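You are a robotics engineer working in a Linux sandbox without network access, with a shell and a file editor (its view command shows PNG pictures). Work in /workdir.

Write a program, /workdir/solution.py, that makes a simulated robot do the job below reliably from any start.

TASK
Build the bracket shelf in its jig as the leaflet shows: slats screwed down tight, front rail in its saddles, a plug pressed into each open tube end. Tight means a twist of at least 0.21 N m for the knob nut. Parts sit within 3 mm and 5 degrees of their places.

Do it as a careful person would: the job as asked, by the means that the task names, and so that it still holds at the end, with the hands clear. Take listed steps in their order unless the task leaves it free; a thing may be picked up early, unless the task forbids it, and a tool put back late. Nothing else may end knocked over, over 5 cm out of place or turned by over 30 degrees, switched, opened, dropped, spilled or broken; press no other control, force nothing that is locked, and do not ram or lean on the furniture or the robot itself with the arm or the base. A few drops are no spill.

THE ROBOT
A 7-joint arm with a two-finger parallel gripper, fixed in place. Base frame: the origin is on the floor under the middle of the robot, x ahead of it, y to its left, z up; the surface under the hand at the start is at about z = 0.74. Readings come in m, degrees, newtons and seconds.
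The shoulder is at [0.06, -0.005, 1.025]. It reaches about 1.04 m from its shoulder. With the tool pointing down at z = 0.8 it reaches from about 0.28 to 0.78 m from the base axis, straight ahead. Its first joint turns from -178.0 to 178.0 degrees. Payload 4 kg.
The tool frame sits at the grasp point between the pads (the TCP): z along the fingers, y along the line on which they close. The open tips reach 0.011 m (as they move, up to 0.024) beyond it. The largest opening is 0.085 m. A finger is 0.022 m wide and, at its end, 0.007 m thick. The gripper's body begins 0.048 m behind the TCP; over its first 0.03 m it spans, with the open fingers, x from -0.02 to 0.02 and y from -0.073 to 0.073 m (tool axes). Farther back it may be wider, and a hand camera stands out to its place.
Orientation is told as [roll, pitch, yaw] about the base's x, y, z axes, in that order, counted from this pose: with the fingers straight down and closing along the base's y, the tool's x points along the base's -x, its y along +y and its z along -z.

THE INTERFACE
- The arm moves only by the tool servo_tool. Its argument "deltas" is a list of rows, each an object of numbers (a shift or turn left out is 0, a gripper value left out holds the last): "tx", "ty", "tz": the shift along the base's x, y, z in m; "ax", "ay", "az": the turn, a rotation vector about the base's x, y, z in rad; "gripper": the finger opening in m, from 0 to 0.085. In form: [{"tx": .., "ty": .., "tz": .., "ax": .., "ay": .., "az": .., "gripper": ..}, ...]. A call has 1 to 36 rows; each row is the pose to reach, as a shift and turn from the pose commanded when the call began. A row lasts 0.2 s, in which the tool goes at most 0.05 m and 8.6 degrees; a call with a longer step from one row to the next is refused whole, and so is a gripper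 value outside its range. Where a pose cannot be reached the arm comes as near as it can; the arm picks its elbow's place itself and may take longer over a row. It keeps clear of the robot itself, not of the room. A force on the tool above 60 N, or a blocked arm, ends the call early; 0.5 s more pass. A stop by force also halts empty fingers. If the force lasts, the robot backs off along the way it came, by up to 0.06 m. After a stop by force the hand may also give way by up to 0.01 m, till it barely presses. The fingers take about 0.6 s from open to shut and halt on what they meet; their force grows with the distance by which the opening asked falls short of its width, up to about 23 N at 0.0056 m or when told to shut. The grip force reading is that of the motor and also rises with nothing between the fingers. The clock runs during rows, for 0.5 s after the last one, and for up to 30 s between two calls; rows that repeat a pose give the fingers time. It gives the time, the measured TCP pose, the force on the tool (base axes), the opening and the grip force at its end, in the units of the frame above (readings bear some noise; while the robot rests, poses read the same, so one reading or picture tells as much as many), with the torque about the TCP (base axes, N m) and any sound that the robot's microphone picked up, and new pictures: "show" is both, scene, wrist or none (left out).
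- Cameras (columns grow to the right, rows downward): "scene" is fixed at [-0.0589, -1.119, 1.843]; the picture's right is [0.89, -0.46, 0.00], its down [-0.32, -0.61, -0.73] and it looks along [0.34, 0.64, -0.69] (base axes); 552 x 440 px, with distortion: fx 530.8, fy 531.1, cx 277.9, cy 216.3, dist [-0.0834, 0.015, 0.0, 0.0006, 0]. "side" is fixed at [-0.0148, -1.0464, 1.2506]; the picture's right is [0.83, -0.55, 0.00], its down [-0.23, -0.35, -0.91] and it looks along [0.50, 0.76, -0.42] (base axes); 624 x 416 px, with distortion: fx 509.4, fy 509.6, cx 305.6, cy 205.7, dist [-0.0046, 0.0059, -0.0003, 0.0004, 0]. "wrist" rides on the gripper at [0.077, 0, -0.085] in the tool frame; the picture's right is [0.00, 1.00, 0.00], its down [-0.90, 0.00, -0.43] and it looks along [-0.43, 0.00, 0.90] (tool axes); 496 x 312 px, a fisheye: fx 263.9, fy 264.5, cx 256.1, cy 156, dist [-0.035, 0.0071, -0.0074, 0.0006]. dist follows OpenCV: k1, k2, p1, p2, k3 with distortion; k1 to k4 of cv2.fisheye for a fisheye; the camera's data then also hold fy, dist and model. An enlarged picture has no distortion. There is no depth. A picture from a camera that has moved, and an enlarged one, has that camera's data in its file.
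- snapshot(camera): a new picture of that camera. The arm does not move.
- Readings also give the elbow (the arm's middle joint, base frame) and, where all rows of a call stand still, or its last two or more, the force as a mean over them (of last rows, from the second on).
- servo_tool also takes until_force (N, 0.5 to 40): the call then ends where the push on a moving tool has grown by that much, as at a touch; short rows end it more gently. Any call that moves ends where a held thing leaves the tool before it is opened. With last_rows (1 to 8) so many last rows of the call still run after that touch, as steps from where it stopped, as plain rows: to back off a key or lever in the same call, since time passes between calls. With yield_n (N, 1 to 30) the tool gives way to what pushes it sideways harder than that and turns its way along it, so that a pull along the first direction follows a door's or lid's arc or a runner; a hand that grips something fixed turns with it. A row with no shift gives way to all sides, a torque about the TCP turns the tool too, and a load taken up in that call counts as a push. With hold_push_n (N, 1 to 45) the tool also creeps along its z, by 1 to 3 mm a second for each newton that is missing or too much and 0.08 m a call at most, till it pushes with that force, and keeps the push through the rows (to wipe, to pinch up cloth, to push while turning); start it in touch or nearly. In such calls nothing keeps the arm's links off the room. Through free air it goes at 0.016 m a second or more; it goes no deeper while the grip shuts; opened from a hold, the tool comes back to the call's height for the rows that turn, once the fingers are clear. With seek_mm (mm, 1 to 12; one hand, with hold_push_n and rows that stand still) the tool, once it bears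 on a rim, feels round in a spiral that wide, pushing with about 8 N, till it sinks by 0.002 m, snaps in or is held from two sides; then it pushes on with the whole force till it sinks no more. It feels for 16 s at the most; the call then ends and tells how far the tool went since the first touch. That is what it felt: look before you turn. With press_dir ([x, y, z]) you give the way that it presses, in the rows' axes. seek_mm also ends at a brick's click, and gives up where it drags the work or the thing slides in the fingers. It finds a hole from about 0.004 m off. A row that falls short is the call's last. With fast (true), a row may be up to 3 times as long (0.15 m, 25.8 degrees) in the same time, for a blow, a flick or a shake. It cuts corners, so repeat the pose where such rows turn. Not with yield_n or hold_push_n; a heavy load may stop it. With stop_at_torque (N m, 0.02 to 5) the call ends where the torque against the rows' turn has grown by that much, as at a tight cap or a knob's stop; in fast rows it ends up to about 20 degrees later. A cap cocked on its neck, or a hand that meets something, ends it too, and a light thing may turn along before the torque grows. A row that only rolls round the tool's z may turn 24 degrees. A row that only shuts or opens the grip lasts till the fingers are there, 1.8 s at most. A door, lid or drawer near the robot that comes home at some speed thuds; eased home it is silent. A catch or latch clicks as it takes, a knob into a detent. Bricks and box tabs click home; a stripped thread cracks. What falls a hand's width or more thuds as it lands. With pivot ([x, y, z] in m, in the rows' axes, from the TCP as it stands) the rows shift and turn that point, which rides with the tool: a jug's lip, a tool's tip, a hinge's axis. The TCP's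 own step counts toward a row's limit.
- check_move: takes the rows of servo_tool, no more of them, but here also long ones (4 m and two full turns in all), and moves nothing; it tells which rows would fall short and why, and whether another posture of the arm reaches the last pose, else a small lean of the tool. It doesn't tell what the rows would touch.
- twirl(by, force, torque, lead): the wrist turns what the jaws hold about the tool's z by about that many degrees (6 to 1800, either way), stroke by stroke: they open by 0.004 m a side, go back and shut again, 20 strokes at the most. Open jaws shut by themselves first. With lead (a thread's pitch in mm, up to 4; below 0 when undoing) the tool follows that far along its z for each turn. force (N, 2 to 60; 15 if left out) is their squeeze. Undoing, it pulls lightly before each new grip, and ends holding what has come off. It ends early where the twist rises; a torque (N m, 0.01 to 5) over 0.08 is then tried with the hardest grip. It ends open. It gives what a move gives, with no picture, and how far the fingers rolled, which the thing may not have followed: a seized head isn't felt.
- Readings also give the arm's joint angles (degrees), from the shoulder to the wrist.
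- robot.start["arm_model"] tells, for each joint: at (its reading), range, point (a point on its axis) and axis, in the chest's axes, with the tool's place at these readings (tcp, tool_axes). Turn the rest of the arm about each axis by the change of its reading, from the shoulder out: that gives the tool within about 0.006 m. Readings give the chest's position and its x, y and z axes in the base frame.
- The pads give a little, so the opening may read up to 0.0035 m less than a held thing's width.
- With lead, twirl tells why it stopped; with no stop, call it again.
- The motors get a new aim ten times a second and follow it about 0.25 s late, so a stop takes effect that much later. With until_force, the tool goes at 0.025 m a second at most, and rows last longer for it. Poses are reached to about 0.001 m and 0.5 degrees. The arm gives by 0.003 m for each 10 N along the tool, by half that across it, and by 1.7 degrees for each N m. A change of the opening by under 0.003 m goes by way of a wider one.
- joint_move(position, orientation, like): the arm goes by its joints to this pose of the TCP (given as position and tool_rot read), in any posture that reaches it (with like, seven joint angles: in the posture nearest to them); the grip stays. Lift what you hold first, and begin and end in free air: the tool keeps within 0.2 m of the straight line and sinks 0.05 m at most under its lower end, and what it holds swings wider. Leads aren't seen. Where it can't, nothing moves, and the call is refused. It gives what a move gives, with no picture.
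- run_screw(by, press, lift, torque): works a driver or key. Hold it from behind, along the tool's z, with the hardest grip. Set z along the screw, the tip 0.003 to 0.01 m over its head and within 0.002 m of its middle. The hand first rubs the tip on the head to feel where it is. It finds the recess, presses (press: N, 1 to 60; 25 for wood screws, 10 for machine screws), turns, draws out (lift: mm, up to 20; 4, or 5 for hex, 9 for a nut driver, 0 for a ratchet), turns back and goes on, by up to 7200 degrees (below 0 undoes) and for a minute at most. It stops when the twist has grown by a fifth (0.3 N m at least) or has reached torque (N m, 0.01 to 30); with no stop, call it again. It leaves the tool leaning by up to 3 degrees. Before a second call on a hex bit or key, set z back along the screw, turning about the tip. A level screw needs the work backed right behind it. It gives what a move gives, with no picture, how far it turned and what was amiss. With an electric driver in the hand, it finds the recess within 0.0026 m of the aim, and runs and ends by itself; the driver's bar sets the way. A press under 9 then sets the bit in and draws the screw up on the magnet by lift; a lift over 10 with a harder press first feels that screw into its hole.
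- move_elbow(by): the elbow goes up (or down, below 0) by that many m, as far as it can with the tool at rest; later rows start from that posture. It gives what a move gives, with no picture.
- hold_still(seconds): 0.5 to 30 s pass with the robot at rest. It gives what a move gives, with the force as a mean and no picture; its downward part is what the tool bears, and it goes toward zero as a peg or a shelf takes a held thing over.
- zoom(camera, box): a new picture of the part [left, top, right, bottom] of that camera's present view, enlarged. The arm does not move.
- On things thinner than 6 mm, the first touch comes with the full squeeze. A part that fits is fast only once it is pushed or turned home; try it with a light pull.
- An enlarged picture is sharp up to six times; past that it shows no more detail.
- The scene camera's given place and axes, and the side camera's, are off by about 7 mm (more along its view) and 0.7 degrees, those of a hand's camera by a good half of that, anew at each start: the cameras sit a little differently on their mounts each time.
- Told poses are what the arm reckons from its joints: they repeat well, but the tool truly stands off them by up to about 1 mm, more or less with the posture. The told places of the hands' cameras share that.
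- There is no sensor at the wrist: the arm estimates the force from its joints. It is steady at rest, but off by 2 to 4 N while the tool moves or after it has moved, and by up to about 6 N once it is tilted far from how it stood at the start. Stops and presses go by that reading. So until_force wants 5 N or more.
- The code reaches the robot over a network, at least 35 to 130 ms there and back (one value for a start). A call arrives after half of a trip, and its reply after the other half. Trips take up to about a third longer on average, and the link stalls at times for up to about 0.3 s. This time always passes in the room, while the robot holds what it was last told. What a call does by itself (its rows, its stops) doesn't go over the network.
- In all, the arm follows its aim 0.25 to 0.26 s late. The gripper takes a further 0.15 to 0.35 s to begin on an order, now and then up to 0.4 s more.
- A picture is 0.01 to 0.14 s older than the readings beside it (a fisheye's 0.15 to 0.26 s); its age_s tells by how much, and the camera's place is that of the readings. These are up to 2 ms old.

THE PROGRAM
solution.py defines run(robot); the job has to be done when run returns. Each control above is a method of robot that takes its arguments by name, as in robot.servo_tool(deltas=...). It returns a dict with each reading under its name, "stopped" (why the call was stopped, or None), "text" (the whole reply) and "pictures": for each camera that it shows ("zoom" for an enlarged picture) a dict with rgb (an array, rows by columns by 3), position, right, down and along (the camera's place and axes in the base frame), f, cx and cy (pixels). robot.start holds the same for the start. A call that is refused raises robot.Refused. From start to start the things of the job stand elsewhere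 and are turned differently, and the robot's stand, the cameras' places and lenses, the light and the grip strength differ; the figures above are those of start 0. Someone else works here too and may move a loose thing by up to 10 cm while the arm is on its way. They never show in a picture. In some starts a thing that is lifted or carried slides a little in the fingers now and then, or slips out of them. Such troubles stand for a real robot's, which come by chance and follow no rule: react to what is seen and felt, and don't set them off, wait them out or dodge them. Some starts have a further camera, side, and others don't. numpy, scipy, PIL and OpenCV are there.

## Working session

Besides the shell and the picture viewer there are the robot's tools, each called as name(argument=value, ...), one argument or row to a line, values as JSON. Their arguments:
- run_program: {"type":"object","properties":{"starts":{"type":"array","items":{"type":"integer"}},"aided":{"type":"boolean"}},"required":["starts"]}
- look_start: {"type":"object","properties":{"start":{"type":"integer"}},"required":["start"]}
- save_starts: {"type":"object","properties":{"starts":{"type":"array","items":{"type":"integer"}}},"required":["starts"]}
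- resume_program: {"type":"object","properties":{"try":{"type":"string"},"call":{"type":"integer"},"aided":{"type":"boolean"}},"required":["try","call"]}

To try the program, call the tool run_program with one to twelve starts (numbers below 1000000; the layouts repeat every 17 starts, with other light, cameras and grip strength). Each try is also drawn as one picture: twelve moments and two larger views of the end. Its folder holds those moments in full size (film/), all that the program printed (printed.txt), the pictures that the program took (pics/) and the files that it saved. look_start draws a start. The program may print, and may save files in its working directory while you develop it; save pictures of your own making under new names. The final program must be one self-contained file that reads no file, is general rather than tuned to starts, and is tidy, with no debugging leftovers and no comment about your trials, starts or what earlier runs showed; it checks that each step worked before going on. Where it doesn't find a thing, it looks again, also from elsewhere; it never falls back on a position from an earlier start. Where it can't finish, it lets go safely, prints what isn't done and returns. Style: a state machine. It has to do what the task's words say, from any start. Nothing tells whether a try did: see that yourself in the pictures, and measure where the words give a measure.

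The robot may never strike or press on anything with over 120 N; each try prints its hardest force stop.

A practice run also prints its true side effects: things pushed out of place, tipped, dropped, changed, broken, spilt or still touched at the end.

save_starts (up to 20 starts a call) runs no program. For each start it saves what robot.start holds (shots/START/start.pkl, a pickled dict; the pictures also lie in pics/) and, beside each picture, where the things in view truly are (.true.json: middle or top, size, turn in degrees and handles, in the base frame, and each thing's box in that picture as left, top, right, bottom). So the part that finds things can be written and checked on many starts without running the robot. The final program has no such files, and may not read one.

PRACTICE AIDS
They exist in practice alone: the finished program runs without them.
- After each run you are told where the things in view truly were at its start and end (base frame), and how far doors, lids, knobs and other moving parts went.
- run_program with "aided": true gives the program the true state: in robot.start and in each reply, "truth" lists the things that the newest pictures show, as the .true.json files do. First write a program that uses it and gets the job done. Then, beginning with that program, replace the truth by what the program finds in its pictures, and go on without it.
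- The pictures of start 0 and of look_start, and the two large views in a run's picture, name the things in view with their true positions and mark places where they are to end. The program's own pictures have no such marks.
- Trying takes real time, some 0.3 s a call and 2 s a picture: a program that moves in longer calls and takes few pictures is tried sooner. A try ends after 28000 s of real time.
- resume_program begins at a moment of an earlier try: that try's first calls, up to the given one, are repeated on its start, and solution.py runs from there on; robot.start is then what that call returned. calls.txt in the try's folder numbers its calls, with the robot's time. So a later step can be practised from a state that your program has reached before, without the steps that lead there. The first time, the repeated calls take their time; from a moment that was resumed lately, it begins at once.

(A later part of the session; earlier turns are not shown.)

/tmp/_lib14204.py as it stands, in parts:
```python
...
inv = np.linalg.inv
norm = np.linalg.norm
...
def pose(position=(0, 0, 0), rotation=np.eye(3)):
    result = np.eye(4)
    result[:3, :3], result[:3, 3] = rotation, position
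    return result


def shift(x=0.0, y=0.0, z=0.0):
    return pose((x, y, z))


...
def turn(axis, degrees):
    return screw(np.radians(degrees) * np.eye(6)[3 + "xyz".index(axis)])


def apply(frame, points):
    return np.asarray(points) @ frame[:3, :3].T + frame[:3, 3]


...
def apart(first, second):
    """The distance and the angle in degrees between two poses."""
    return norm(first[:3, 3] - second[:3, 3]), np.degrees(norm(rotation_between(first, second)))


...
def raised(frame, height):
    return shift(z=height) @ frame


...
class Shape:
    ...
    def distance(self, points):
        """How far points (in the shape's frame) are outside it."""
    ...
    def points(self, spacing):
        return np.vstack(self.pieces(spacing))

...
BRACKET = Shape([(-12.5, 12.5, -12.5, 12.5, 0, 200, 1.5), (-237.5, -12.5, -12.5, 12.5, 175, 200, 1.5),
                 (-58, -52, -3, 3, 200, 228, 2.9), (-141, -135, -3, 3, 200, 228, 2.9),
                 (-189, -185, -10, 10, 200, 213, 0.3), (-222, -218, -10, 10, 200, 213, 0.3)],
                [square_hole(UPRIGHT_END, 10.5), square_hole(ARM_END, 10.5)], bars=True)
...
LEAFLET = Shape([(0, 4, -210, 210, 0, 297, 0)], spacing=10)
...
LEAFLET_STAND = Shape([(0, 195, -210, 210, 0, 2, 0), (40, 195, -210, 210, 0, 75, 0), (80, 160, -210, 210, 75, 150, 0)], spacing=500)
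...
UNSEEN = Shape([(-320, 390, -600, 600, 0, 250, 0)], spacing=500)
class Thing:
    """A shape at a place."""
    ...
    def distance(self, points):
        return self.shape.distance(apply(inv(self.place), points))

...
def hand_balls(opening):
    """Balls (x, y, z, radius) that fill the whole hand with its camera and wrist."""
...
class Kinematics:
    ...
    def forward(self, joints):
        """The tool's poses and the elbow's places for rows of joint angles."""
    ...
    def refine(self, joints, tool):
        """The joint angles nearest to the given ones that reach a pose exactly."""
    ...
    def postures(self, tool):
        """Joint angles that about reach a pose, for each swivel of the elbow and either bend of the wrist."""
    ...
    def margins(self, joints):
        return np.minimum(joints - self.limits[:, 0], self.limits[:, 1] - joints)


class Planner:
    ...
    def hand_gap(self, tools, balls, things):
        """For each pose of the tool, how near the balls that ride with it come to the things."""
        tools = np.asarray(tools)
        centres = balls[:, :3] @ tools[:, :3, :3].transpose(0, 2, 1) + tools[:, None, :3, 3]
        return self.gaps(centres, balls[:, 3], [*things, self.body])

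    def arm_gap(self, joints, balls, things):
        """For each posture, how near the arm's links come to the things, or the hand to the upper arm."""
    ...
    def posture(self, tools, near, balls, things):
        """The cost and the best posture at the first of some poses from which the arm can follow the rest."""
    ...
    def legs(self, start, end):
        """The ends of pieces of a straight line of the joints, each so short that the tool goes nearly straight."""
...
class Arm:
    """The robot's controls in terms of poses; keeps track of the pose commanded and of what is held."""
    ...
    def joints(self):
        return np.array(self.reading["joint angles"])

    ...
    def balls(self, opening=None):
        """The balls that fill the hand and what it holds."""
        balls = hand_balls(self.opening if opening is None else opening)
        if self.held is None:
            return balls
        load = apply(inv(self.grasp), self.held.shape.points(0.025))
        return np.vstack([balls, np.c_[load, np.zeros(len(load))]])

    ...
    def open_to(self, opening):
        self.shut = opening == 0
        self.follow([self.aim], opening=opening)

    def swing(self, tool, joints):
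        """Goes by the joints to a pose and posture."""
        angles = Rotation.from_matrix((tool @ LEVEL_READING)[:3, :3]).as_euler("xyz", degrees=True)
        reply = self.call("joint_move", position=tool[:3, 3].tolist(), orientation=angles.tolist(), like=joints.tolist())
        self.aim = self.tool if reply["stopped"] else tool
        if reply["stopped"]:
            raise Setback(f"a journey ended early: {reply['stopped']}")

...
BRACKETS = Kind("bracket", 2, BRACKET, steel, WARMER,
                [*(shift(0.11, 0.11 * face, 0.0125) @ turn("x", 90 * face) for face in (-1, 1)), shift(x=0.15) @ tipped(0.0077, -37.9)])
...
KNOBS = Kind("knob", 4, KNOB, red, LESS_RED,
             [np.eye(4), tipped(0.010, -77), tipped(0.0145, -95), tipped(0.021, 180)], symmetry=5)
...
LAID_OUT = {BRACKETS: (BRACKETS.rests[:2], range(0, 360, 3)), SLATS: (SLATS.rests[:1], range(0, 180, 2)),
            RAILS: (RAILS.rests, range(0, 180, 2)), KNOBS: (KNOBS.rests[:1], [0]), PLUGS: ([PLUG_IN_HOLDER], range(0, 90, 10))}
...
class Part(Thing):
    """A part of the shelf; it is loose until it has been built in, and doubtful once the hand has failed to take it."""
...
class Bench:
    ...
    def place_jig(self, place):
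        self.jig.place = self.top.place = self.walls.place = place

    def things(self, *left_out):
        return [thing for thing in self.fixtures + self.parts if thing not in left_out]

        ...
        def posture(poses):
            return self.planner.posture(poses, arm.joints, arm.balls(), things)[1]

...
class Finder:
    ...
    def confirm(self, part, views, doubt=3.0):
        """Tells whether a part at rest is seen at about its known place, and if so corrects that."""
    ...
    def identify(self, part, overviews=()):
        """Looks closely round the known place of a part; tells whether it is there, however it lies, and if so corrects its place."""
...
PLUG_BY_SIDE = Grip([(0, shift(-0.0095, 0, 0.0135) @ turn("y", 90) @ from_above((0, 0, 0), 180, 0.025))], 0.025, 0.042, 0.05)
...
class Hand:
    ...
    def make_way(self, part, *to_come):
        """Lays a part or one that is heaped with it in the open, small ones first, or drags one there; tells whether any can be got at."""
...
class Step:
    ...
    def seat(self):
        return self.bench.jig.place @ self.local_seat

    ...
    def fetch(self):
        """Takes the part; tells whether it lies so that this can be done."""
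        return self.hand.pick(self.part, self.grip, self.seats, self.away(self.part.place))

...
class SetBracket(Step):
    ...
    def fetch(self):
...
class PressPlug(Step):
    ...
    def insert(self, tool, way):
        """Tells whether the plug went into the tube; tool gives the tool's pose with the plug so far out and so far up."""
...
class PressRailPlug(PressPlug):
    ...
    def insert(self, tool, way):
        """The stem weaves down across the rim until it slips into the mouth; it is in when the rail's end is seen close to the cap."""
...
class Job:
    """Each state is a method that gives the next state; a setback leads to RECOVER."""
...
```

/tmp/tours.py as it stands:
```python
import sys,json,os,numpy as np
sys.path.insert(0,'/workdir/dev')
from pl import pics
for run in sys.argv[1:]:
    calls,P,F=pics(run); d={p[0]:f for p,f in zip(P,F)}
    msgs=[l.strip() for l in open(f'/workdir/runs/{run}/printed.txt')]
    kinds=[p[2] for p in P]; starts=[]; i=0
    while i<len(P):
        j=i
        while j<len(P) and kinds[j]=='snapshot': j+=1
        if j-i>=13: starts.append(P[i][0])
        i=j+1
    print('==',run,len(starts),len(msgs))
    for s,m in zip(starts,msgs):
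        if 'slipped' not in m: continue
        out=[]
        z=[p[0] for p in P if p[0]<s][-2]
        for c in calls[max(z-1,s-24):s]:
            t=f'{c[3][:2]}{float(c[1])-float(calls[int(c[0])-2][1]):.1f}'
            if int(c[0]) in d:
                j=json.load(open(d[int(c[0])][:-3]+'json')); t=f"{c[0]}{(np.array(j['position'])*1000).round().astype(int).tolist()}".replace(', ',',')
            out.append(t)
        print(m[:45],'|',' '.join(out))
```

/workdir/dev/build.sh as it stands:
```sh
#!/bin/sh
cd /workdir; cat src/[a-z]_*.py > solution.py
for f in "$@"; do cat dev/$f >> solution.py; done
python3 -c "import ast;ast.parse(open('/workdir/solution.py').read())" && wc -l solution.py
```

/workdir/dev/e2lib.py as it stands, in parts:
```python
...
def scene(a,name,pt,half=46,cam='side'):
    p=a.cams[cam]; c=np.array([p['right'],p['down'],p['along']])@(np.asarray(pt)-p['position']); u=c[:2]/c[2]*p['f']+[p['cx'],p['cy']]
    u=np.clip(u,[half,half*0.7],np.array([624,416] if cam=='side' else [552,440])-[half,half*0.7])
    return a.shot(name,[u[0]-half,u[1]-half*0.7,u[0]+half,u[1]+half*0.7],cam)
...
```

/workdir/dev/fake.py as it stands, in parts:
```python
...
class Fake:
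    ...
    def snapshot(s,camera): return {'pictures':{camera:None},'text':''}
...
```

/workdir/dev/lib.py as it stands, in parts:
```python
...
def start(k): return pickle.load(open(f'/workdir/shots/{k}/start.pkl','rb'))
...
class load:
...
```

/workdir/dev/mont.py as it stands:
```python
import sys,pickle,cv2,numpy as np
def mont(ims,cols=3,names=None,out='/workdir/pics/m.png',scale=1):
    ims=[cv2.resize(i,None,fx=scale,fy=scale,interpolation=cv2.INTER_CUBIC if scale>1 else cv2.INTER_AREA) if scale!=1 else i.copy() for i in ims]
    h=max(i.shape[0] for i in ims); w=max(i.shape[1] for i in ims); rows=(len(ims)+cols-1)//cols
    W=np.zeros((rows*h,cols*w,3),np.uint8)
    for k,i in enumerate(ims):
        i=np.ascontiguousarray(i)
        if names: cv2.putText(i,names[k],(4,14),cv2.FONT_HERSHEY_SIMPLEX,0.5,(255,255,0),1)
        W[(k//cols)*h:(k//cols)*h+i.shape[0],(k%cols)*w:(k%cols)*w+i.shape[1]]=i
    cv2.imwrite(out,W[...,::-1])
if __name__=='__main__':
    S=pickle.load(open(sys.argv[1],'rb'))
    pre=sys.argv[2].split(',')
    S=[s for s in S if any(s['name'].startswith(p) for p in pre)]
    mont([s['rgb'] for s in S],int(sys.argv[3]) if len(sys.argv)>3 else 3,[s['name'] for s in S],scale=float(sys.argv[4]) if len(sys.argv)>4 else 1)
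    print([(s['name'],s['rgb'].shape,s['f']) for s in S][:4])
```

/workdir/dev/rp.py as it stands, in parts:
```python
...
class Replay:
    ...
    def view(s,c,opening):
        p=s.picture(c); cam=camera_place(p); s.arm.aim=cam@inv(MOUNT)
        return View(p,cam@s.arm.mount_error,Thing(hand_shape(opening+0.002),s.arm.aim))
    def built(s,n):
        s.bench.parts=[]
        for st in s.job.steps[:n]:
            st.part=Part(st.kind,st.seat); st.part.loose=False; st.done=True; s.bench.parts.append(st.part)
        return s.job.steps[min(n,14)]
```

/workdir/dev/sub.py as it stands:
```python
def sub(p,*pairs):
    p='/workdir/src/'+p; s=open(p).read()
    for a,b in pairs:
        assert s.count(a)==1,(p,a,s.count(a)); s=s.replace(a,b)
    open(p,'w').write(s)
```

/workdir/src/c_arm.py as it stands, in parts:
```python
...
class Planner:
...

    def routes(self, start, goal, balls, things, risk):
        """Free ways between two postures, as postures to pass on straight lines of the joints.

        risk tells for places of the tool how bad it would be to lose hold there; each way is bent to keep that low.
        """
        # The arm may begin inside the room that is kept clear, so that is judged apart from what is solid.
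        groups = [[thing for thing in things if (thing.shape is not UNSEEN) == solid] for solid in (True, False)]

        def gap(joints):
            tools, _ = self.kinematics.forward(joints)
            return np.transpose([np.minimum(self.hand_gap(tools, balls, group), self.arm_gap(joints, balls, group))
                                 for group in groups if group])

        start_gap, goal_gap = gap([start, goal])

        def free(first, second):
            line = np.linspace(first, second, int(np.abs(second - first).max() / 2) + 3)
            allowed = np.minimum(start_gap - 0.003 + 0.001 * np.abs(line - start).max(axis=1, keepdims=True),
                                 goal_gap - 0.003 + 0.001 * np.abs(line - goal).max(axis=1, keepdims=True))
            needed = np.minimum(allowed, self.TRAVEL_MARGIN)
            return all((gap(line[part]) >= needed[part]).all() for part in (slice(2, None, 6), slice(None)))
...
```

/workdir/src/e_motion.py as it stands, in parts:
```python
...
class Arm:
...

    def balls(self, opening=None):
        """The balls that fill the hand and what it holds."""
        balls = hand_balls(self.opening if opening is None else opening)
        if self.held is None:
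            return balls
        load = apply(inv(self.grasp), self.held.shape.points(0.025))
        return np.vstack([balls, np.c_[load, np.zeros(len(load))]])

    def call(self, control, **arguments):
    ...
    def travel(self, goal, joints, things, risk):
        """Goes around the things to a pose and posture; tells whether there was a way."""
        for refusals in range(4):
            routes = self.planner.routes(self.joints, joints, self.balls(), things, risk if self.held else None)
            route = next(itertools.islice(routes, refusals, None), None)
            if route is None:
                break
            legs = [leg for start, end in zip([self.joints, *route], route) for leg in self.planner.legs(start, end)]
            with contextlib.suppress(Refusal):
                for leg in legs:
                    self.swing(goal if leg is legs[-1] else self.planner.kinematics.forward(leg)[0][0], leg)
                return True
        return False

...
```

View /workdir/pics/m.png

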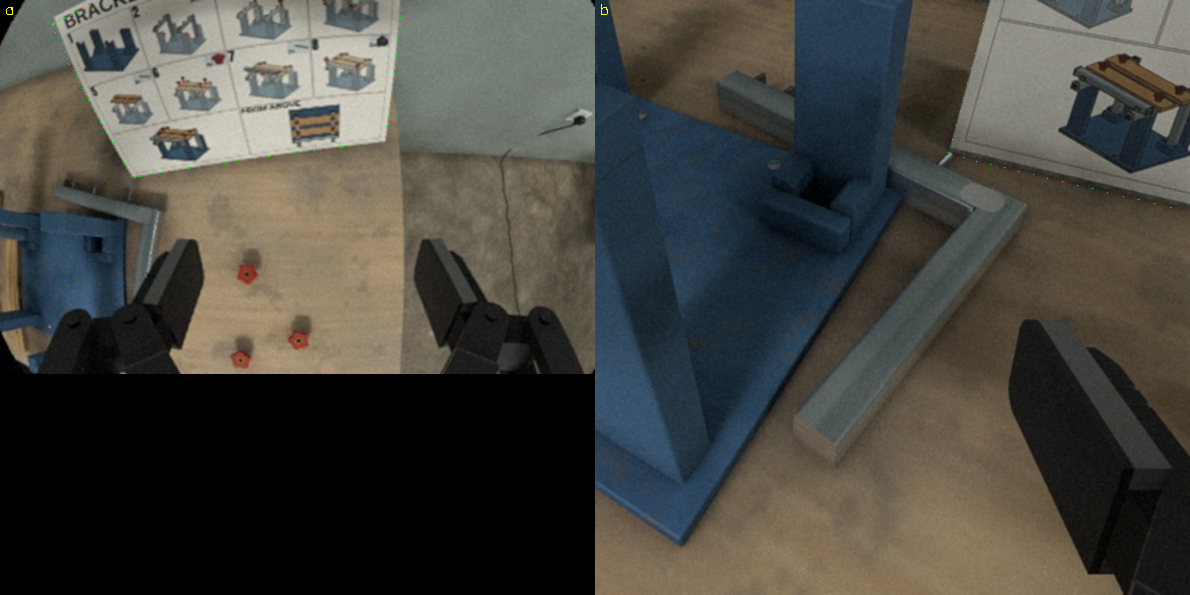

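```bash
cd /workdir; cat > /tmp/r8.py <<'EOF'
exec(open('/workdir/dev/rp.py').read())
def six(T): return np.r_[T[:3,3]*1000, np.degrees(Rotation.from_matrix(T[:3,:3]).as_rotvec())].round(1)
R=Replay('054_start85'); b=R.bench
laid=[p for p in b.parts if p.kind is not BRACKETS]
R.built(1); b.parts+=laid
for p in laid:
    if p.kind is KNOBS: print('knob',six(inv(R.J)@p.place))
V=[R.view(c,0.085) for c in (272,276,282)]
part=Part(BRACKETS,R.J@shift(0.0,-0.12,0.0125)); 
b.close_ups=lambda p:V
b.parts.append(part); print(R.finder.identify(part)); print('bracket',six(inv(R.J)@part.place))
v=R.view(286,0.045); print('tool at look',six(inv(R.J)@R.arm.aim)); hover=R.arm.aim.copy()
print(R.finder.confirm(part,[v],2.5),six(inv(R.J)@part.place))
V2=[R.view(c,0.041) for c in (300,303,307)]; b.close_ups=lambda p:V2
p2=Part(BRACKETS,R.J@shift(-0.15,-0.3,0.0125)); b.parts.remove(part); b.parts.append(p2); print(R.finder.identify(p2),six(inv(R.J)@p2.place))
pickle.dump((part.place,hover,p2.place),open('/tmp/s85.pkl','wb'))
EOF
timeout 400 python3 /tmp/r8.py 2>&1 | cut -c1-250
```

```text
knob [ -29.3 -365.9   -0.3   -0.    -0.   -26.9]
knob [-164.1 -352.6   -0.3    0.    -0.    -1.5]
knob [-127.9 -439.8   -0.4    0.     0.    17. ]
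knob [-260.2  -19.5   -0.1    0.    -0.    24.1]
False
bracket [-183.6  -73.3   19.4  -14.     6.5  160.6]
tool at look [  43.6 -233.8  116.9 -120.5 -101.8  -33. ]
False [-183.6  -73.3   19.4  -14.     6.5  160.6]
True [ -43.7 -283.6   10.   125.1   -1.1 -127.1]
```

```bash
cd /workdir; sed -i 's/part=Part(BRACKETS,R.J@shift(0.0,-0.12,0.0125)); /part=Part(BRACKETS,R.J@pose((-0.1,-0.175,0.0125),np.array([[0,-1,0],[0,0,-1],[1,0,0]]).T))/' /tmp/r8.py; timeout 400 python3 /tmp/r8.py 2>&1 | tail -5| cut -c1-250
cat > /tmp/r9.py <<'EOF'
import sys; sys.argv=sys.argv[:1]
exec(open('/workdir/dev/fake.py').read())
def six(T): return np.r_[T[:3,3]*1000, np.degrees(Rotation.from_matrix(T[:3,:3]).as_rotvec())].round(1)
J,me,wood,fx,parts=pickle.load(open('/tmp/cal_054_start85.pkl','rb')); bp,hover,p2=pickle.load(open('/tmp/s85.pkl','rb'))
for seed in range(3):
    R=Fake(0); job=Job(R); R.job=job; b=job.bench; b.place_jig(J); K={k.name:k for k in LAID_OUT}; b.planner.random=np.random.default_rng(seed)
    b.parts=[Part(K[n],p) for n,p in parts if n!='bracket']; b.fixtures+=[Thing(LEAFLET,fx[0]),Thing(LEAFLET_STAND,fx[1])]
    st=job.steps[0]; st.part=Part(st.kind,st.seat); st.part.loose=False; st.done=True; b.parts.append(st.part)
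    part=Part(BRACKETS,bp); b.parts.append(part); job.step=job.steps[1]; job.step.part=part
    _sw=Arm.swing
    def sw(s,tool,joints):
        q=s.joints.copy(); _sw(s,tool,joints)
        if s.held:
            qs=np.linspace(q,s.joints,40); T=R.K.forward(qs)[0]; lf=b.fixtures[3:5]
            print('  leg',np.abs(q-joints).max().round(),joints.round(),six(inv(J)@tool)[:3],'leaf gap',[round(1000*b.planner.hand_gap(T,bl,lf).min()) for bl in (hand_balls(0.025),s.balls())],round(1000*b.planner.arm_gap(qs,s.balls(),lf).min()))
    Arm.swing=sw
    print('fetch',job.step.fetch(),job.arm.held)
    if not job.arm.held: job.hand.make_way(part); print(six(inv(J)@part.place))
    Arm.swing=_sw
EOF
timeout 400 python3 /tmp/r9.py 2>&1 | cut -c1-200
```

```text
True
bracket [-135.4 -178.5   11.3  -63.7   75.9  -76.6]
tool at look [  43.6 -233.8  116.9 -120.5 -101.8  -33. ]
True [-134.9 -178.5   13.4  -64.6   78.3  -74.4]
True [ -43.7 -283.6   10.   125.1   -1.1 -127.1]
fetch False None
  leg 18.0 [-27.  33.  -7.  67.  10.  64. -55.] [ 104.  -168.6  291.8] leaf gap [47, 42] 60
  leg 32.0 [  4.  65.   1.  42.  -5.  74. -34.] [219.1 170.8  69. ] leaf gap [50, 29] 60
  leg 8.0 [ -5.  66.  -0.  36.  -0.  78. -40.] [232.1  47.5  81.9] leaf gap [60, 37] 60
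   put bracket [-135. -178.   13. -100.] -> [ 125. -111.   12.  -45.] up -0.0
[ 125.  -110.6   12.5  -84.9   35.2  -35.2]
fetch False None
  leg 3.0 [-28.  53.   1.  68.  -1.  61. -73.] [  66.2 -181.7   68. ] leaf gap [34, 29] 60
  leg 13.0 [-31.  40.  -0.  71.  -0.  62. -64.] [  64.6 -204.1  190.8] leaf gap [34, 29] 60
  leg 29.0 [ -3.  53.   1.  42.   0.  81. -37.] [214.1  59.4 204.5] leaf gap [42, 21] 60
  leg 13.0 [ -5.  66.  -0.  36.  -0.  78. -40.] [232.1  47.5  81.9] leaf gap [60, 37] 60
   put bracket [-135. -178.   13. -100.] -> [ 125. -111.   12.  -45.] up -0.0
[ 125.  -110.6   12.5  -84.9   35.2  -35.2]
fetch False None
  leg 8.0 [-36.  54.  -5.  65.   1.  62. -63.] [  62.5 -220.8   76.9] leaf gap [47, 41] 60
  leg 15.0 [-26.  44. -20.  56.  10.  71. -48.] [168.2 -77.2 249.1] leaf gap [29, 21] 60
  leg 23.0 [ -5.  66.  -0.  36.  -0.  78. -40.] [232.1  47.5  81.9] leaf gap [24, 24] 60
   put bracket [-135. -178.   13. -100.] -> [ 125. -111.   12.  -45.] up -0.0
[ 125.  -110.6   12.5  -84.9   35.2  -35.2]
```

```bash
cd /workdir; sed -n 286,300p runs/054_start85/calls.txt | tr '\n' ';'; python3 - <<'EOF'
import glob,numpy as np
D=[]
for f in sorted(glob.glob('/workdir/runs/05[134]_*/calls.txt')):
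    C=[l.split() for l in open(f)]
    for a,b in zip(C,C[1:]):
        if a[3]==b[3]=='joint_move': D.append((round(float(b[1])-float(a[1]),1),f.split('/')[3],b[0]))
d=np.array([x[0] for x in D]); print(len(d),np.histogram(d,[0,1,2,3,4,4.5,4.8,5,5.5,6,7,10,100])[0]); print(sorted(D)[-14:])
EOF
```

```text
286 514.2 s zoom;287 515.9 s servo_tool;288 518.0 s servo_tool;289 519.9 s servo_tool;290 521.5 s servo_tool;291 525.6 s joint_move;292 531.6 s joint_move;293 536.4 s joint_move;294 537.8 s servo_tool;295 540.0 s servo_tool;296 541.9 s servo_tool;297 543.3 s servo_tool;298 548.4 s joint_move;299 549.2 s servo_tool;300 549.2 s zoom;3583 [   6  863 1331 1096  216   49    9    3    1    5    1    3]
[(4.9, '054_start79', '352'), (5.0, '053_start76', '58'), (5.0, '053_start78', '118'), (5.1, '051_start73', '1402'), (5.6, '054_start85', '1492'), (6.0, '054_start85', '292'), (6.3, '054_start86', '572'), (6.4, '051_start73', '1067'), (6.7, '051_start74', '264'), (6.8, '051_start73', '1069'), (7.1, '054_start79', '200'), (10.4, '051_start73', '1061'), (18.2, '054_start85', '1488'), (19.5, '051_start73', '1062')]
```

```bash
cd /workdir; cat > solution.py <<'EOF'
def run(robot):
    s = robot.start
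    print(s["t"], s["position"], s["tool_rot"], s["joint angles"], s.get("stopped"))
    print(s["text"][-500:])
    robot.snapshot(camera="scene")
EOF
```

```text
(no output)
```

resume_program(
  try="054_start85",
  call=291,
)

```text
start 85: the program ran to its end; ended at 526 s after 1 calls; force stops 0; side effects: shelf bracket1 is still touched; picture: runs/055_start85/film.png
truly, at the start (base frame, m): shelf bracket middle [0.448, -0.417, 0.752], turned 170.0 degrees; shelf bracket middle [0.38, -0.51, 0.752], turned 159.0 degrees; pine slat middle [0.396, 0.097, 0.747], turned -2.0 degrees; pine slat middle [0.446, 0.203, 0.747], turned -5.0 degrees; front rail middle [0.446, 0.283, 0.752], turned -1.0 degrees; knob nut middle [0.258, -0.121, 0.75], turned 43.0 degrees; knob nut middle [0.489, -0.468, 0.75], turned -84.0 degrees; knob nut middle [0.354, -0.455, 0.75], turned -56.0 degrees; knob nut middle [0.39, -0.541, 0.75], turned -108.0 degrees; tube plug middle [0.338, 0.426, 0.758], turned -90.0 degrees; tube plug middle [0.338, 0.37, 0.758], turned -90.0 degrees; tube plug middle [0.398, 0.426, 0.758], turned -90.0 degrees; tube plug middle [0.398, 0.37, 0.758], turned -90.0 degrees; tube plug middle [0.458, 0.426, 0.758], turned -90.0 degrees; tube plug middle [0.458, 0.37, 0.758], turned -90.0 degrees
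truly, at the end (base frame, m): shelf bracket middle [0.405, 0.008, 0.866], turned -90.0 degrees; shelf bracket middle [0.556, -0.195, 0.945], turned 144.0 degrees; pine slat middle [0.396, 0.097, 0.747], turned -2.0 degrees; pine slat middle [0.446, 0.203, 0.747], turned -5.0 degrees; front rail middle [0.446, 0.283, 0.752], turned -1.0 degrees; knob nut middle [0.805, -0.257, 0.753], turned 159.0 degrees; knob nut middle [0.489, -0.468, 0.75], turned -84.0 degrees; knob nut middle [0.354, -0.455, 0.75], turned -56.0 degrees; knob nut middle [0.39, -0.541, 0.75], turned -108.0 degrees; tube plug middle [0.338, 0.426, 0.758], turned -90.0 degrees; tube plug middle [0.338, 0.37, 0.758], turned -90.0 degrees; tube plug middle [0.398, 0.426, 0.758], turned -90.0 degrees; tube plug middle [0.398, 0.37, 0.758], turned -90.0 degrees; tube plug middle [0.458, 0.426, 0.758], turned -90.0 degrees; tube plug middle [0.458, 0.37, 0.758], turned -90.0 degrees; shelf leaflet middle [0.758, -0.455, 0.873], turned -82.0 degrees
525.6 [0.6172, -0.2767, 0.9968] [17.1, 18.6, -84.2] [-36.6, 44.9, 5.1, 53.3, -28.7, 83.7, 136.8] None
t: 525.6
position: [0.6172, -0.2767, 0.9968]
tool_rot: [17.1, 18.6, -84.2]
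ft_force: [1.3, 1.3, -6.1]
ft_torque: [-0.42, -0.28, -0.16]
gripper_width: 0.0252
grip_force: 33.4
joint angles: [-36.6, 44.9, 5.1, 53.3, -28.7, 83.7, 136.8]
elbow: [0.2959, -0.1821, 1.322]
chest position: [-0.0001, 0.0002, 1.0251]
chest axes: [[1.0, 0.0, -0.0002], [0.0, 1.0, 0.0001], [0.0002, -0.0001, 1.0]]
```

resume_program(
  try="054_start85",
  call=292,
)

```text
start 85: the program ran to its end; ended at 532 s after 1 calls; force stops 0; side effects: shelf bracket1 is still touched; picture: runs/056_start85/film.png
truly, at the start (base frame, m): shelf bracket middle [0.448, -0.417, 0.752], turned 170.0 degrees; shelf bracket middle [0.38, -0.51, 0.752], turned 159.0 degrees; pine slat middle [0.396, 0.097, 0.747], turned -2.0 degrees; pine slat middle [0.446, 0.203, 0.747], turned -5.0 degrees; front rail middle [0.446, 0.283, 0.752], turned -1.0 degrees; knob nut middle [0.258, -0.121, 0.75], turned 43.0 degrees; knob nut middle [0.489, -0.468, 0.75], turned -84.0 degrees; knob nut middle [0.354, -0.455, 0.75], turned -56.0 degrees; knob nut middle [0.39, -0.541, 0.75], turned -108.0 degrees; tube plug middle [0.338, 0.426, 0.758], turned -90.0 degrees; tube plug middle [0.338, 0.37, 0.758], turned -90.0 degrees; tube plug middle [0.398, 0.426, 0.758], turned -90.0 degrees; tube plug middle [0.398, 0.37, 0.758], turned -90.0 degrees; tube plug middle [0.458, 0.426, 0.758], turned -90.0 degrees; tube plug middle [0.458, 0.37, 0.758], turned -90.0 degrees
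truly, at the end (base frame, m): shelf bracket middle [0.405, 0.008, 0.866], turned -90.0 degrees; shelf bracket middle [0.623, -0.317, 1.021], turned -155.0 degrees; pine slat middle [0.396, 0.097, 0.747], turned -2.0 degrees; pine slat middle [0.446, 0.203, 0.747], turned -5.0 degrees; front rail middle [0.446, 0.283, 0.752], turned -1.0 degrees; knob nut middle [0.616, -0.406, 0.754], turned -169.0 degrees; knob nut middle [0.489, -0.468, 0.75], turned -84.0 degrees; knob nut middle [0.354, -0.455, 0.75], turned -56.0 degrees; knob nut middle [0.39, -0.541, 0.75], turned -108.0 degrees; tube plug middle [0.338, 0.426, 0.758], turned -90.0 degrees; tube plug middle [0.338, 0.37, 0.758], turned -90.0 degrees; tube plug middle [0.398, 0.426, 0.758], turned -90.0 degrees; tube plug middle [0.398, 0.37, 0.758], turned -90.0 degrees; tube plug middle [0.458, 0.426, 0.758], turned -90.0 degrees; tube plug middle [0.458, 0.37, 0.758], turned -90.0 degrees; shelf leaflet middle [0.683, -0.605, 0.873], turned -50.0 degrees
532.3 [0.5111, -0.3143, 0.9918] [-31.1, 41.6, 119.7] [-14.3, 19.8, 41.7, 123.1, -100.9, 36.7, 87.3] None
t: 532.3
position: [0.5111, -0.3143, 0.9918]
tool_rot: [-31.1, 41.6, 119.7]
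ft_force: [-0.1, -0.3, -6.6]
ft_torque: [0.23, 0.06, -0.13]
gripper_width: 0.0252
grip_force: 33.4
joint angles: [-14.3, 19.8, 41.7, 123.1, -100.9, 36.7, 87.3]
elbow: [0.1999, -0.0431, 1.419]
chest position: [-0.0001, 0.0002, 1.0251]
chest axes: [[1.0, 0.0, -0.0001], [0.0, 1.0, 0.0], [0.0001, 0.0, 1.0]]
```

```bash
cd /workdir; dev/build.sh; ls -d runs/05[5-9]*
```

```text
2197 solution.py
runs/055_start85
runs/056_start85
```

```bash
cd /workdir; cat > /tmp/r10.py <<'EOF'
import sys; sys.argv=sys.argv[:1]
exec(open('/workdir/dev/fake.py').read())
def six(T): return np.r_[T[:3,3]*1000, np.degrees(Rotation.from_matrix(T[:3,:3]).as_rotvec())].round(1)
J,me,wood,fx,parts=pickle.load(open('/tmp/cal_054_start85.pkl','rb')); bp,hover,p2=pickle.load(open('/tmp/s85.pkl','rb'))
R=Fake(0); job=Job(R); b=job.bench; b.place_jig(J); lf=[Thing(LEAFLET,fx[0]),Thing(LEAFLET_STAND,fx[1])]
tool=hover@shift(z=0.1); grasp=inv(bp)@tool; print('grasp',six(grasp))
qa=np.array([-36.6, 44.9, 5.1, 53.3, -28.7, 83.7, 136.8]); qb=np.array([-14.3, 19.8, 41.7, 123.1, -100.9, 36.7, 87.3])
a=job.arm; a.held=Part(BRACKETS,bp); a.grasp=grasp; a.reading=dict(a.reading,gripper_width=0.025)
qs=np.linspace(qa,qb,21); T=R.K.forward(qs)[0]
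for t in (T[0],T[-1]): print(t[:3,3],Thing(BRACKET,t@inv(grasp)).middle)
print('hand',(b.planner.hand_gap(T,hand_balls(0.025),lf)*1000).round())
print('load',(b.planner.hand_gap(T,a.balls(),lf)*1000).round())
print('arm',(b.planner.arm_gap(qs,a.balls(),lf)*1000).round())
print(np.array([(inv(J)@t)[:3,3]*1000 for t in T[::4]]).round())
print('legs',len(b.planner.legs(qa,qb)))
print('fine',[round(1000*min(l.distance(apply(t@inv(grasp),BRACKET.points(0.004))).min() for l in lf)) for t in T])
EOF
timeout 400 python3 /tmp/r10.py 2>&1 | cut -c1-200; python3 - <<'EOF'
import sys,cv2,glob; sys.path.insert(0,'/workdir/dev')
from mont import mont
F=[sorted(glob.glob(f'/workdir/runs/{r}_start85/pics/*scene.png'))[-1] for r in ('055','056')]
mont([cv2.resize(cv2.imread(f)[...,::-1],None,fx=1.4,fy=1.4) for f in F],2,['291','292'])
EOF
```

```text
grasp [ -26.   -22.1  185.7   29.1 -109.  -113.7]
[ 0.6166 -0.2769  0.9974] [ 0.5526 -0.1952  0.96  ]
[ 0.511  -0.3137  0.9916] [ 0.5794 -0.3082  1.0016]
hand [60. 60. 60. 60. 60. 60. 60. 60. 60. 60. 60. 60. 60. 60. 60. 60. 60. 60. 60. 60. 60.]
load [60. 60. 60. 60. 60. 60. 60. 60. 60. 50. 36. 27. 30. 26. 30. 36. 42. 48. 60. 60. 60.]
arm [60. 60. 60. 60. 60. 60. 60. 60. 60. 60. 60. 60. 60. 60. 60. 60. 60. 60. 60. 60. 60.]
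[[  98. -177.  258.]
 [ 116. -139.  261.]
 [ 123. -129.  268.]
 [ 110. -147.  274.]
 [  69. -181.  271.]
 [  -8. -213.  252.]]
legs 1
fine [84, 78, 74, 70, 68, 65, 63, 62, 62, 50, 36, 27, 30, 25, 30, 36, 42, 48, 61, 87, 118]
```

View /workdir/pics/m.png

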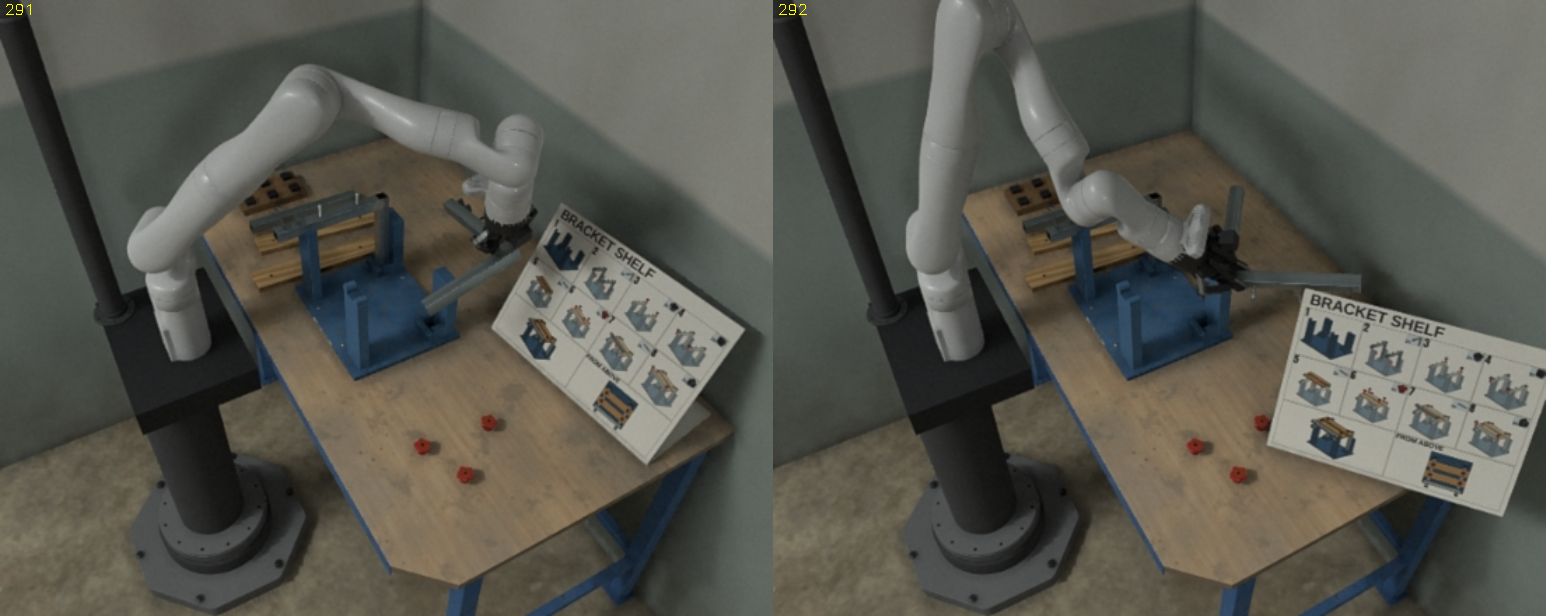

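```bash
cd /workdir; cat > /tmp/e.py <<'EOF'
exec(open('/workdir/dev/sub.py').read())
sub('c_arm.py',('''    def routes(self, start, goal, balls, things, risk):
''','''    def routes(self, start, goal, balls, things, sway, risk):
'''),('''        risk tells for places of the tool how bad it would be to lose hold there; each way is bent to keep that low.
        """
        # The arm may begin inside the room that is kept clear, so that is judged apart from what is solid.
        groups = [[thing for thing in things if (thing.shape is not UNSEEN) == solid] for solid in (True, False)]

        def gap(joints):
            tools, _ = self.kinematics.forward(joints)
            return np.transpose([np.minimum(self.hand_gap(tools, balls, group), self.arm_gap(joints, balls, group))
                                 for group in groups if group])
''','''        sway holds the balls that a long load may fill if it pivots in the fingers. risk tells for places
        of the tool how bad it would be to lose hold there; each way is bent to keep that low.
        """
        # The arm may begin inside the room that is kept clear, or too near for the sway, so these are judged apart.
        solids, room = ([thing for thing in things if (thing.shape is not UNSEEN) == solid] for solid in (True, False))

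        def gap(joints):
            tools, _ = self.kinematics.forward(joints)
            gaps = [np.minimum(self.hand_gap(tools, balls, group), self.arm_gap(joints, balls, group)) for group in (solids, room) if group]
            return np.transpose(gaps + ([self.hand_gap(tools, sway, solids)] if len(sway) else []))
'''))
sub('e_motion.py',('''    def balls(self, opening=None):
        """The balls that fill the hand and what it holds."""
        balls = hand_balls(self.opening if opening is None else opening)
        if self.held is None:
            return balls
        load = apply(inv(self.grasp), self.held.shape.points(0.025))
        return np.vstack([balls, np.c_[load, np.zeros(len(load))]])
''','''    def load(self, swell=0.0):
        """Balls that fill what is held; each is as large as a share of its distance from the fingers."""
        points = apply(inv(self.grasp), self.held.shape.points(0.025)) if self.held else np.zeros((0, 3))
        return np.c_[points, swell * norm(points, axis=1)]

    def balls(self, opening=None):
        """The balls that fill the hand and what it holds."""
        return np.vstack([hand_balls(self.opening if opening is None else opening), self.load()])
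'''),('''        for refusals in range(4):
            routes = self.planner.routes(self.joints, joints, self.balls(), things, risk if self.held else None)
''','''        sway = self.load(0.25) if self.held and not self.held.kind.small else ()
        for refusals in range(4):
            routes = self.planner.routes(self.joints, joints, self.balls(), things, sway, risk if self.held else None)
'''))
EOF
python3 /tmp/e.py; dev/build.sh; awk 'length>140' solution.py
sed -e "s/if 'slipped' not in m/if 'free way' not in m/" -e 's/z=\[p\[0\] for p in P if p\[0\]<s\]\[-2\]/z=0/; s/s-24/s-44/' /tmp/tours.py > /tmp/tours3.py; python3 /tmp/tours3.py 054_start79 | cut -c1-700
(timeout 500 python3 dev/expo.py 11 0 > /tmp/o1 2>&1 &  timeout 500 python3 dev/expo.py 9 6 > /tmp/o2 2>&1; wait); grep -v "^(" /tmp/o1 | cut -c1-150; grep -v "^(" /tmp/o2 | cut -c1-150
```

```text
2200 solution.py
== 054_start79 4 4
plug in the right arm: there is no free way f | jo1.8 jo1.8 se0.7 236[682,198,917] se0.9 se2.2 se1.6 se1.6 jo8.1 jo2.3 jo2.1 jo2.5 jo1.3 se5.1 jo4.0 jo1.0 jo2.6 jo1.0 jo2.9 jo1.1 jo1.5 jo2.4 jo1.6 jo3.9 jo0.9 jo1.4 jo3.1 jo1.3 jo4.0 jo1.1 se2.4 jo3.3 se1.4 se2.5 se1.1 se1.4 se1.8 se0.8 271[642,-25,995] se1.6 jo3.0 jo2.9 se0.7 276[318,50,1158]
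plug in the right arm: there is no free way f | jo1.6 jo2.3 jo1.1 jo1.2 jo3.5 jo0.9 jo2.0 jo4.9 jo1.0 jo1.9 jo2.0 jo2.5 jo1.1 jo4.1 jo1.5 se2.4 jo3.3 se2.1 se2.1 se1.4 se1.5 se1.9 se0.8 368[656,110,932] jo4.4 se0.7 371[324,-200,1212] jo4.1 jo4.1 se0.8 375[514,2,1138] jo3.2 jo3.1 jo3.1 jo3.1 se0.7 381[270,171,1135] se1.5 jo1.2 jo2.6 jo2.6 jo1.1 se0.8 388[319,48,1158]
plug in the right arm: there is no free way f | jo1.9 jo2.0 jo2.9 jo1.9 jo2.9 jo1.0 jo4.7 jo2.7 jo4.3 jo2.2 se2.4 jo5.1 jo1.3 jo1.1 jo1.2 se1.4 se2.4 se1.1 se1.3 se1.9 se0.7 480[290,-242,925] jo2.7 se0.8 483[295,-124,1137] jo3.0 jo2.9 jo2.9 jo2.8 se0.8 489[514,2,1138] jo3.2 jo3.1 jo3.1 jo3.1 se0.7 495[270,172,1134] se1.7 jo1.2 jo2.6 jo2.9 jo1.1 se0.8 502[319,49,1158]
   knob taken at slant 15
   put knob [ -80. -167.    0.  -85.] -> [ -75. -395.    0.  -90.] up 1.0
   knob taken at slant 15
   put knob [  82. -116.    0. -136.] -> [125. -35.   0. -90.] up 1.0
layout 11 sim 630 cpu 102 hits []
   knob taken at slant 15
   put knob [-262.  -19.    0.  115.] -> [125. -35.   0. 180.] up 1.0
layout 0 sim 645 cpu 105 hits []
total [171.81   4.2 ]
   put knob [ -44. -185.    0.  163.] -> [125.   5.   0. 180.] up 1.0
   put knob [-257. -116.    0.    5.] -> [125.  85.   0.   0.] up 1.0
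layout 9 sim 622 cpu 117 hits []
layout 6 sim 576 cpu 93 hits []
total [168.79   4.54]
```

```bash
cd /workdir; cat > /tmp/mk.py <<'EOF'
import pickle,numpy as np
s=pickle.load(open('/workdir/shots/11/start.pkl','rb')); JT=pickle.load(open('/workdir/dev/jigs_true.pkl','rb'))
def plain(x):
    return {k:plain(v) for k,v in x.items()} if isinstance(x,dict) else np.asarray(x).tolist()
open('/workdir/dev/x7.py','w').write(f'''

MODEL={plain(s['arm_model'])!r}
JT={np.asarray(JT[11]).tolist()!r}
def run(robot):
    r=robot.hold_still(seconds=0.5)
    robot.start=dict(r,arm_model=MODEL,pictures={{'wrist':None}})
    job=Job(robot); arm,b=job.arm,job.bench; b.place_jig(shift(JT[0],JT[1],0.74)@turn('z',JT[2])); K=b.planner.kinematics
    arm.open_to(0.025)
    st=job.steps[5]; seat=st.seat@PLUG_BY_SIDE.grasps[0][1]
    for dx in (0.037,0.03,0.045):
        hover=seat@pose((dx,0,-0.005)); top=raised(seat,0.1)
        cost,q=b.planner.posture([hover,seat],arm.joints,arm.balls(),b.things()); print('dx',dx,hover[:3,3].round(3),'chosen',None if q is None else q.round())
        P=K.postures(hover); T=K.postures(top)
        for i in range(3,28,2):
            if K.margins(P[i]).min()<3 or K.margins(T[i]).min()<3: continue
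            q=K.refine(P[i],hover); own=b.planner.arm_gap(q[None],arm.balls(),b.things())[0]
            try:
                arm.swing(top,K.refine(T[i],top))
            except Refusal as e:
                print(' top',i,str(e)[:200]); continue
            try:
                arm.swing(hover,q); print(' ',i,q.round().tolist(),round(own*1000),'ok',np.abs(arm.joints-q).max().round(1))
            except Refusal as e:
                print(' ',i,q.round().tolist(),round(own*1000),str(e)[22:200])
''')
EOF
python3 /tmp/mk.py; dev/build.sh x7.py; sed -n 1,5p runs/054_start79/calls.txt
```

```text
2225 solution.py
1 0.1 s snapshot
2 2.3 s servo_tool
3 5.6 s joint_move
4 6.4 s servo_tool
5 6.4 s snapshot
```

resume_program(
  try="054_start79",
  call=2,
)

```text
start 79: the program ran to its end; ended at 242 s after 62 calls; force stops 0; side effects: none; picture: runs/057_start79/film.png
truly, at the start (base frame, m): shelf bracket middle [0.485, -0.286, 0.752], turned 168.0 degrees; shelf bracket middle [0.415, -0.382, 0.752], turned -6.0 degrees; pine slat middle [0.463, 0.265, 0.747], turned 3.0 degrees; pine slat middle [0.408, 0.353, 0.747], turned -1.0 degrees; front rail middle [0.525, 0.415, 0.752], turned 0.0 degrees; knob nut middle [0.44, -0.119, 0.75], turned -13.0 degrees; knob nut middle [0.503, -0.284, 0.75], turned -114.0 degrees; knob nut middle [0.602, -0.068, 0.75], turned -64.0 degrees; knob nut middle [0.414, -0.265, 0.75], turned -53.0 degrees; tube plug middle [0.338, 0.576, 0.758], turned -90.0 degrees; tube plug middle [0.338, 0.52, 0.758], turned -90.0 degrees; tube plug middle [0.398, 0.576, 0.758], turned -90.0 degrees; tube plug middle [0.398, 0.52, 0.758], turned -90.0 degrees; tube plug middle [0.458, 0.576, 0.758], turned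 -90.0 degrees; tube plug middle [0.458, 0.52, 0.758], turned -90.0 degrees
truly, at the end (base frame, m): shelf bracket middle [0.485, -0.286, 0.752], turned 168.0 degrees; shelf bracket middle [0.415, -0.382, 0.752], turned -6.0 degrees; pine slat middle [0.463, 0.265, 0.747], turned 3.0 degrees; pine slat middle [0.408, 0.353, 0.747], turned -1.0 degrees; front rail middle [0.525, 0.415, 0.752], turned 0.0 degrees; knob nut middle [0.44, -0.119, 0.75], turned -13.0 degrees; knob nut middle [0.503, -0.284, 0.75], turned -114.0 degrees; knob nut middle [0.602, -0.068, 0.75], turned -64.0 degrees; knob nut middle [0.414, -0.265, 0.75], turned -53.0 degrees; tube plug middle [0.338, 0.576, 0.758], turned -90.0 degrees; tube plug middle [0.338, 0.52, 0.758], turned -90.0 degrees; tube plug middle [0.398, 0.576, 0.758], turned -90.0 degrees; tube plug middle [0.398, 0.52, 0.758], turned -90.0 degrees; tube plug middle [0.458, 0.576, 0.758], turned -90.0 degrees; tube plug middle [0.458, 0.52, 0.758], turned -90.0 degrees
dx 0.037 [ 0.232 -0.062  0.958] chosen [ 64. -31.  53. 135.  27.  67. 154.]
  3 [56.0, 47.0, 135.0, 135.0, -31.0, 83.0, -86.0] 45 ok 0.3
  5 [64.0, 40.0, 134.0, 135.0, -29.0, 77.0, -96.0] 49 ok 1.8
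  7 [73.0, 34.0, 133.0, 135.0, -25.0, 71.0, -106.0] 49 ok 3.9
  9 [-101.0, -25.0, -53.0, 133.0, -22.0, 65.0, -120.0] 49 ok 0.6
  11 [-85.0, -18.0, -47.0, 133.0, -15.0, 61.0, -133.0] 49 ok 1.4
 top 13 joint_move was refused: it found no way there; nothing moved
 top 15 joint_move was refused: it found no way there; nothing moved
  21 [58.0, -28.0, 52.0, 135.0, 24.0, 65.0, 160.0] 44 ok 0.3
  23 [-107.0, 33.0, -120.0, 133.0, 31.0, 69.0, 151.0] 40 ok 5.0
  25 [-98.0, 41.0, -121.0, 133.0, 35.0, 75.0, 139.0] 34 ok 1.4
  27 [-90.0, 48.0, -124.0, 133.0, 39.0, 82.0, 128.0] 28 ok 2.8
dx 0.03 [ 0.239 -0.062  0.958] chosen [-105.   33. -118.  132.   31.   69.  150.]
  3 [56.0, 47.0, 134.0, 135.0, -32.0, 84.0, -87.0] 49 ok 0.4
  5 [64.0, 41.0, 132.0, 135.0, -30.0, 77.0, -97.0] 55 ok 2.1
  7 [72.0, 34.0, 131.0, 135.0, -26.0, 71.0, -107.0] 55 ok 3.6
  9 [-102.0, -25.0, -55.0, 132.0, -22.0, 65.0, -120.0] 55 ok 0.7
  11 [-87.0, -18.0, -50.0, 132.0, -15.0, 60.0, -133.0] 55 ok 0.9
 top 13 joint_move was refused: it found no way there; nothing moved
 top 15 joint_move was refused: it found no way there; nothing moved
  21 [61.0, -28.0, 54.0, 135.0, 25.0, 65.0, 159.0] 49 ok 1.1
  23 [-105.0, 33.0, -118.0, 132.0, 31.0, 69.0, 150.0] 46 ok 4.5
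  25 [-96.0, 41.0, -120.0, 132.0, 36.0, 75.0, 138.0] 40 ok 3.7
  27 [-89.0, 49.0, -123.0, 132.0, 39.0, 82.0, 128.0] 34 ok 2.8
dx 0.045 [ 0.224 -0.062  0.958] chosen [ 55. -28.  50. 136.  23.  65. 161.]
  3 [56.0, 47.0, 137.0, 136.0, -30.0, 83.0, -85.0] 41 ok 0.6
  5 [64.0, 40.0, 135.0, 136.0, -28.0, 77.0, -94.0] 43 ok 0.4
  7 [-110.0, -32.0, -51.0, 134.0, -26.0, 70.0, -107.0] 43 ok 1.2
  9 [-99.0, -25.0, -50.0, 134.0, -21.0, 65.0, -119.0] 43 ok 1.1
  11 [-83.0, -19.0, -44.0, 134.0, -15.0, 61.0, -132.0] 43 ok 1.1
 top 13 joint_move was refused: it found no way there; nothing moved
 top 15 joint_move was refused: it found no way there; nothing moved
  21 [55.0, -28.0, 50.0, 136.0, 23.0, 65.0, 161.0] 38 ok 1.5
  23 [66.0, -35.0, 52.0, 136.0, 28.0, 70.0, 149.0] 33 : it found no way there; nothing moved
  25 [-101.0, 41.0, -123.0, 134.0, 35.0, 75.0, 140.0] 28 ok 2.3
  27 [-92.0, 48.0, -126.0, 134.0, 38.0, 81.0, 129.0] 22 ok 3.0
```

```bash
cd /workdir; dev/build.sh
```

```text
2200 solution.py
```

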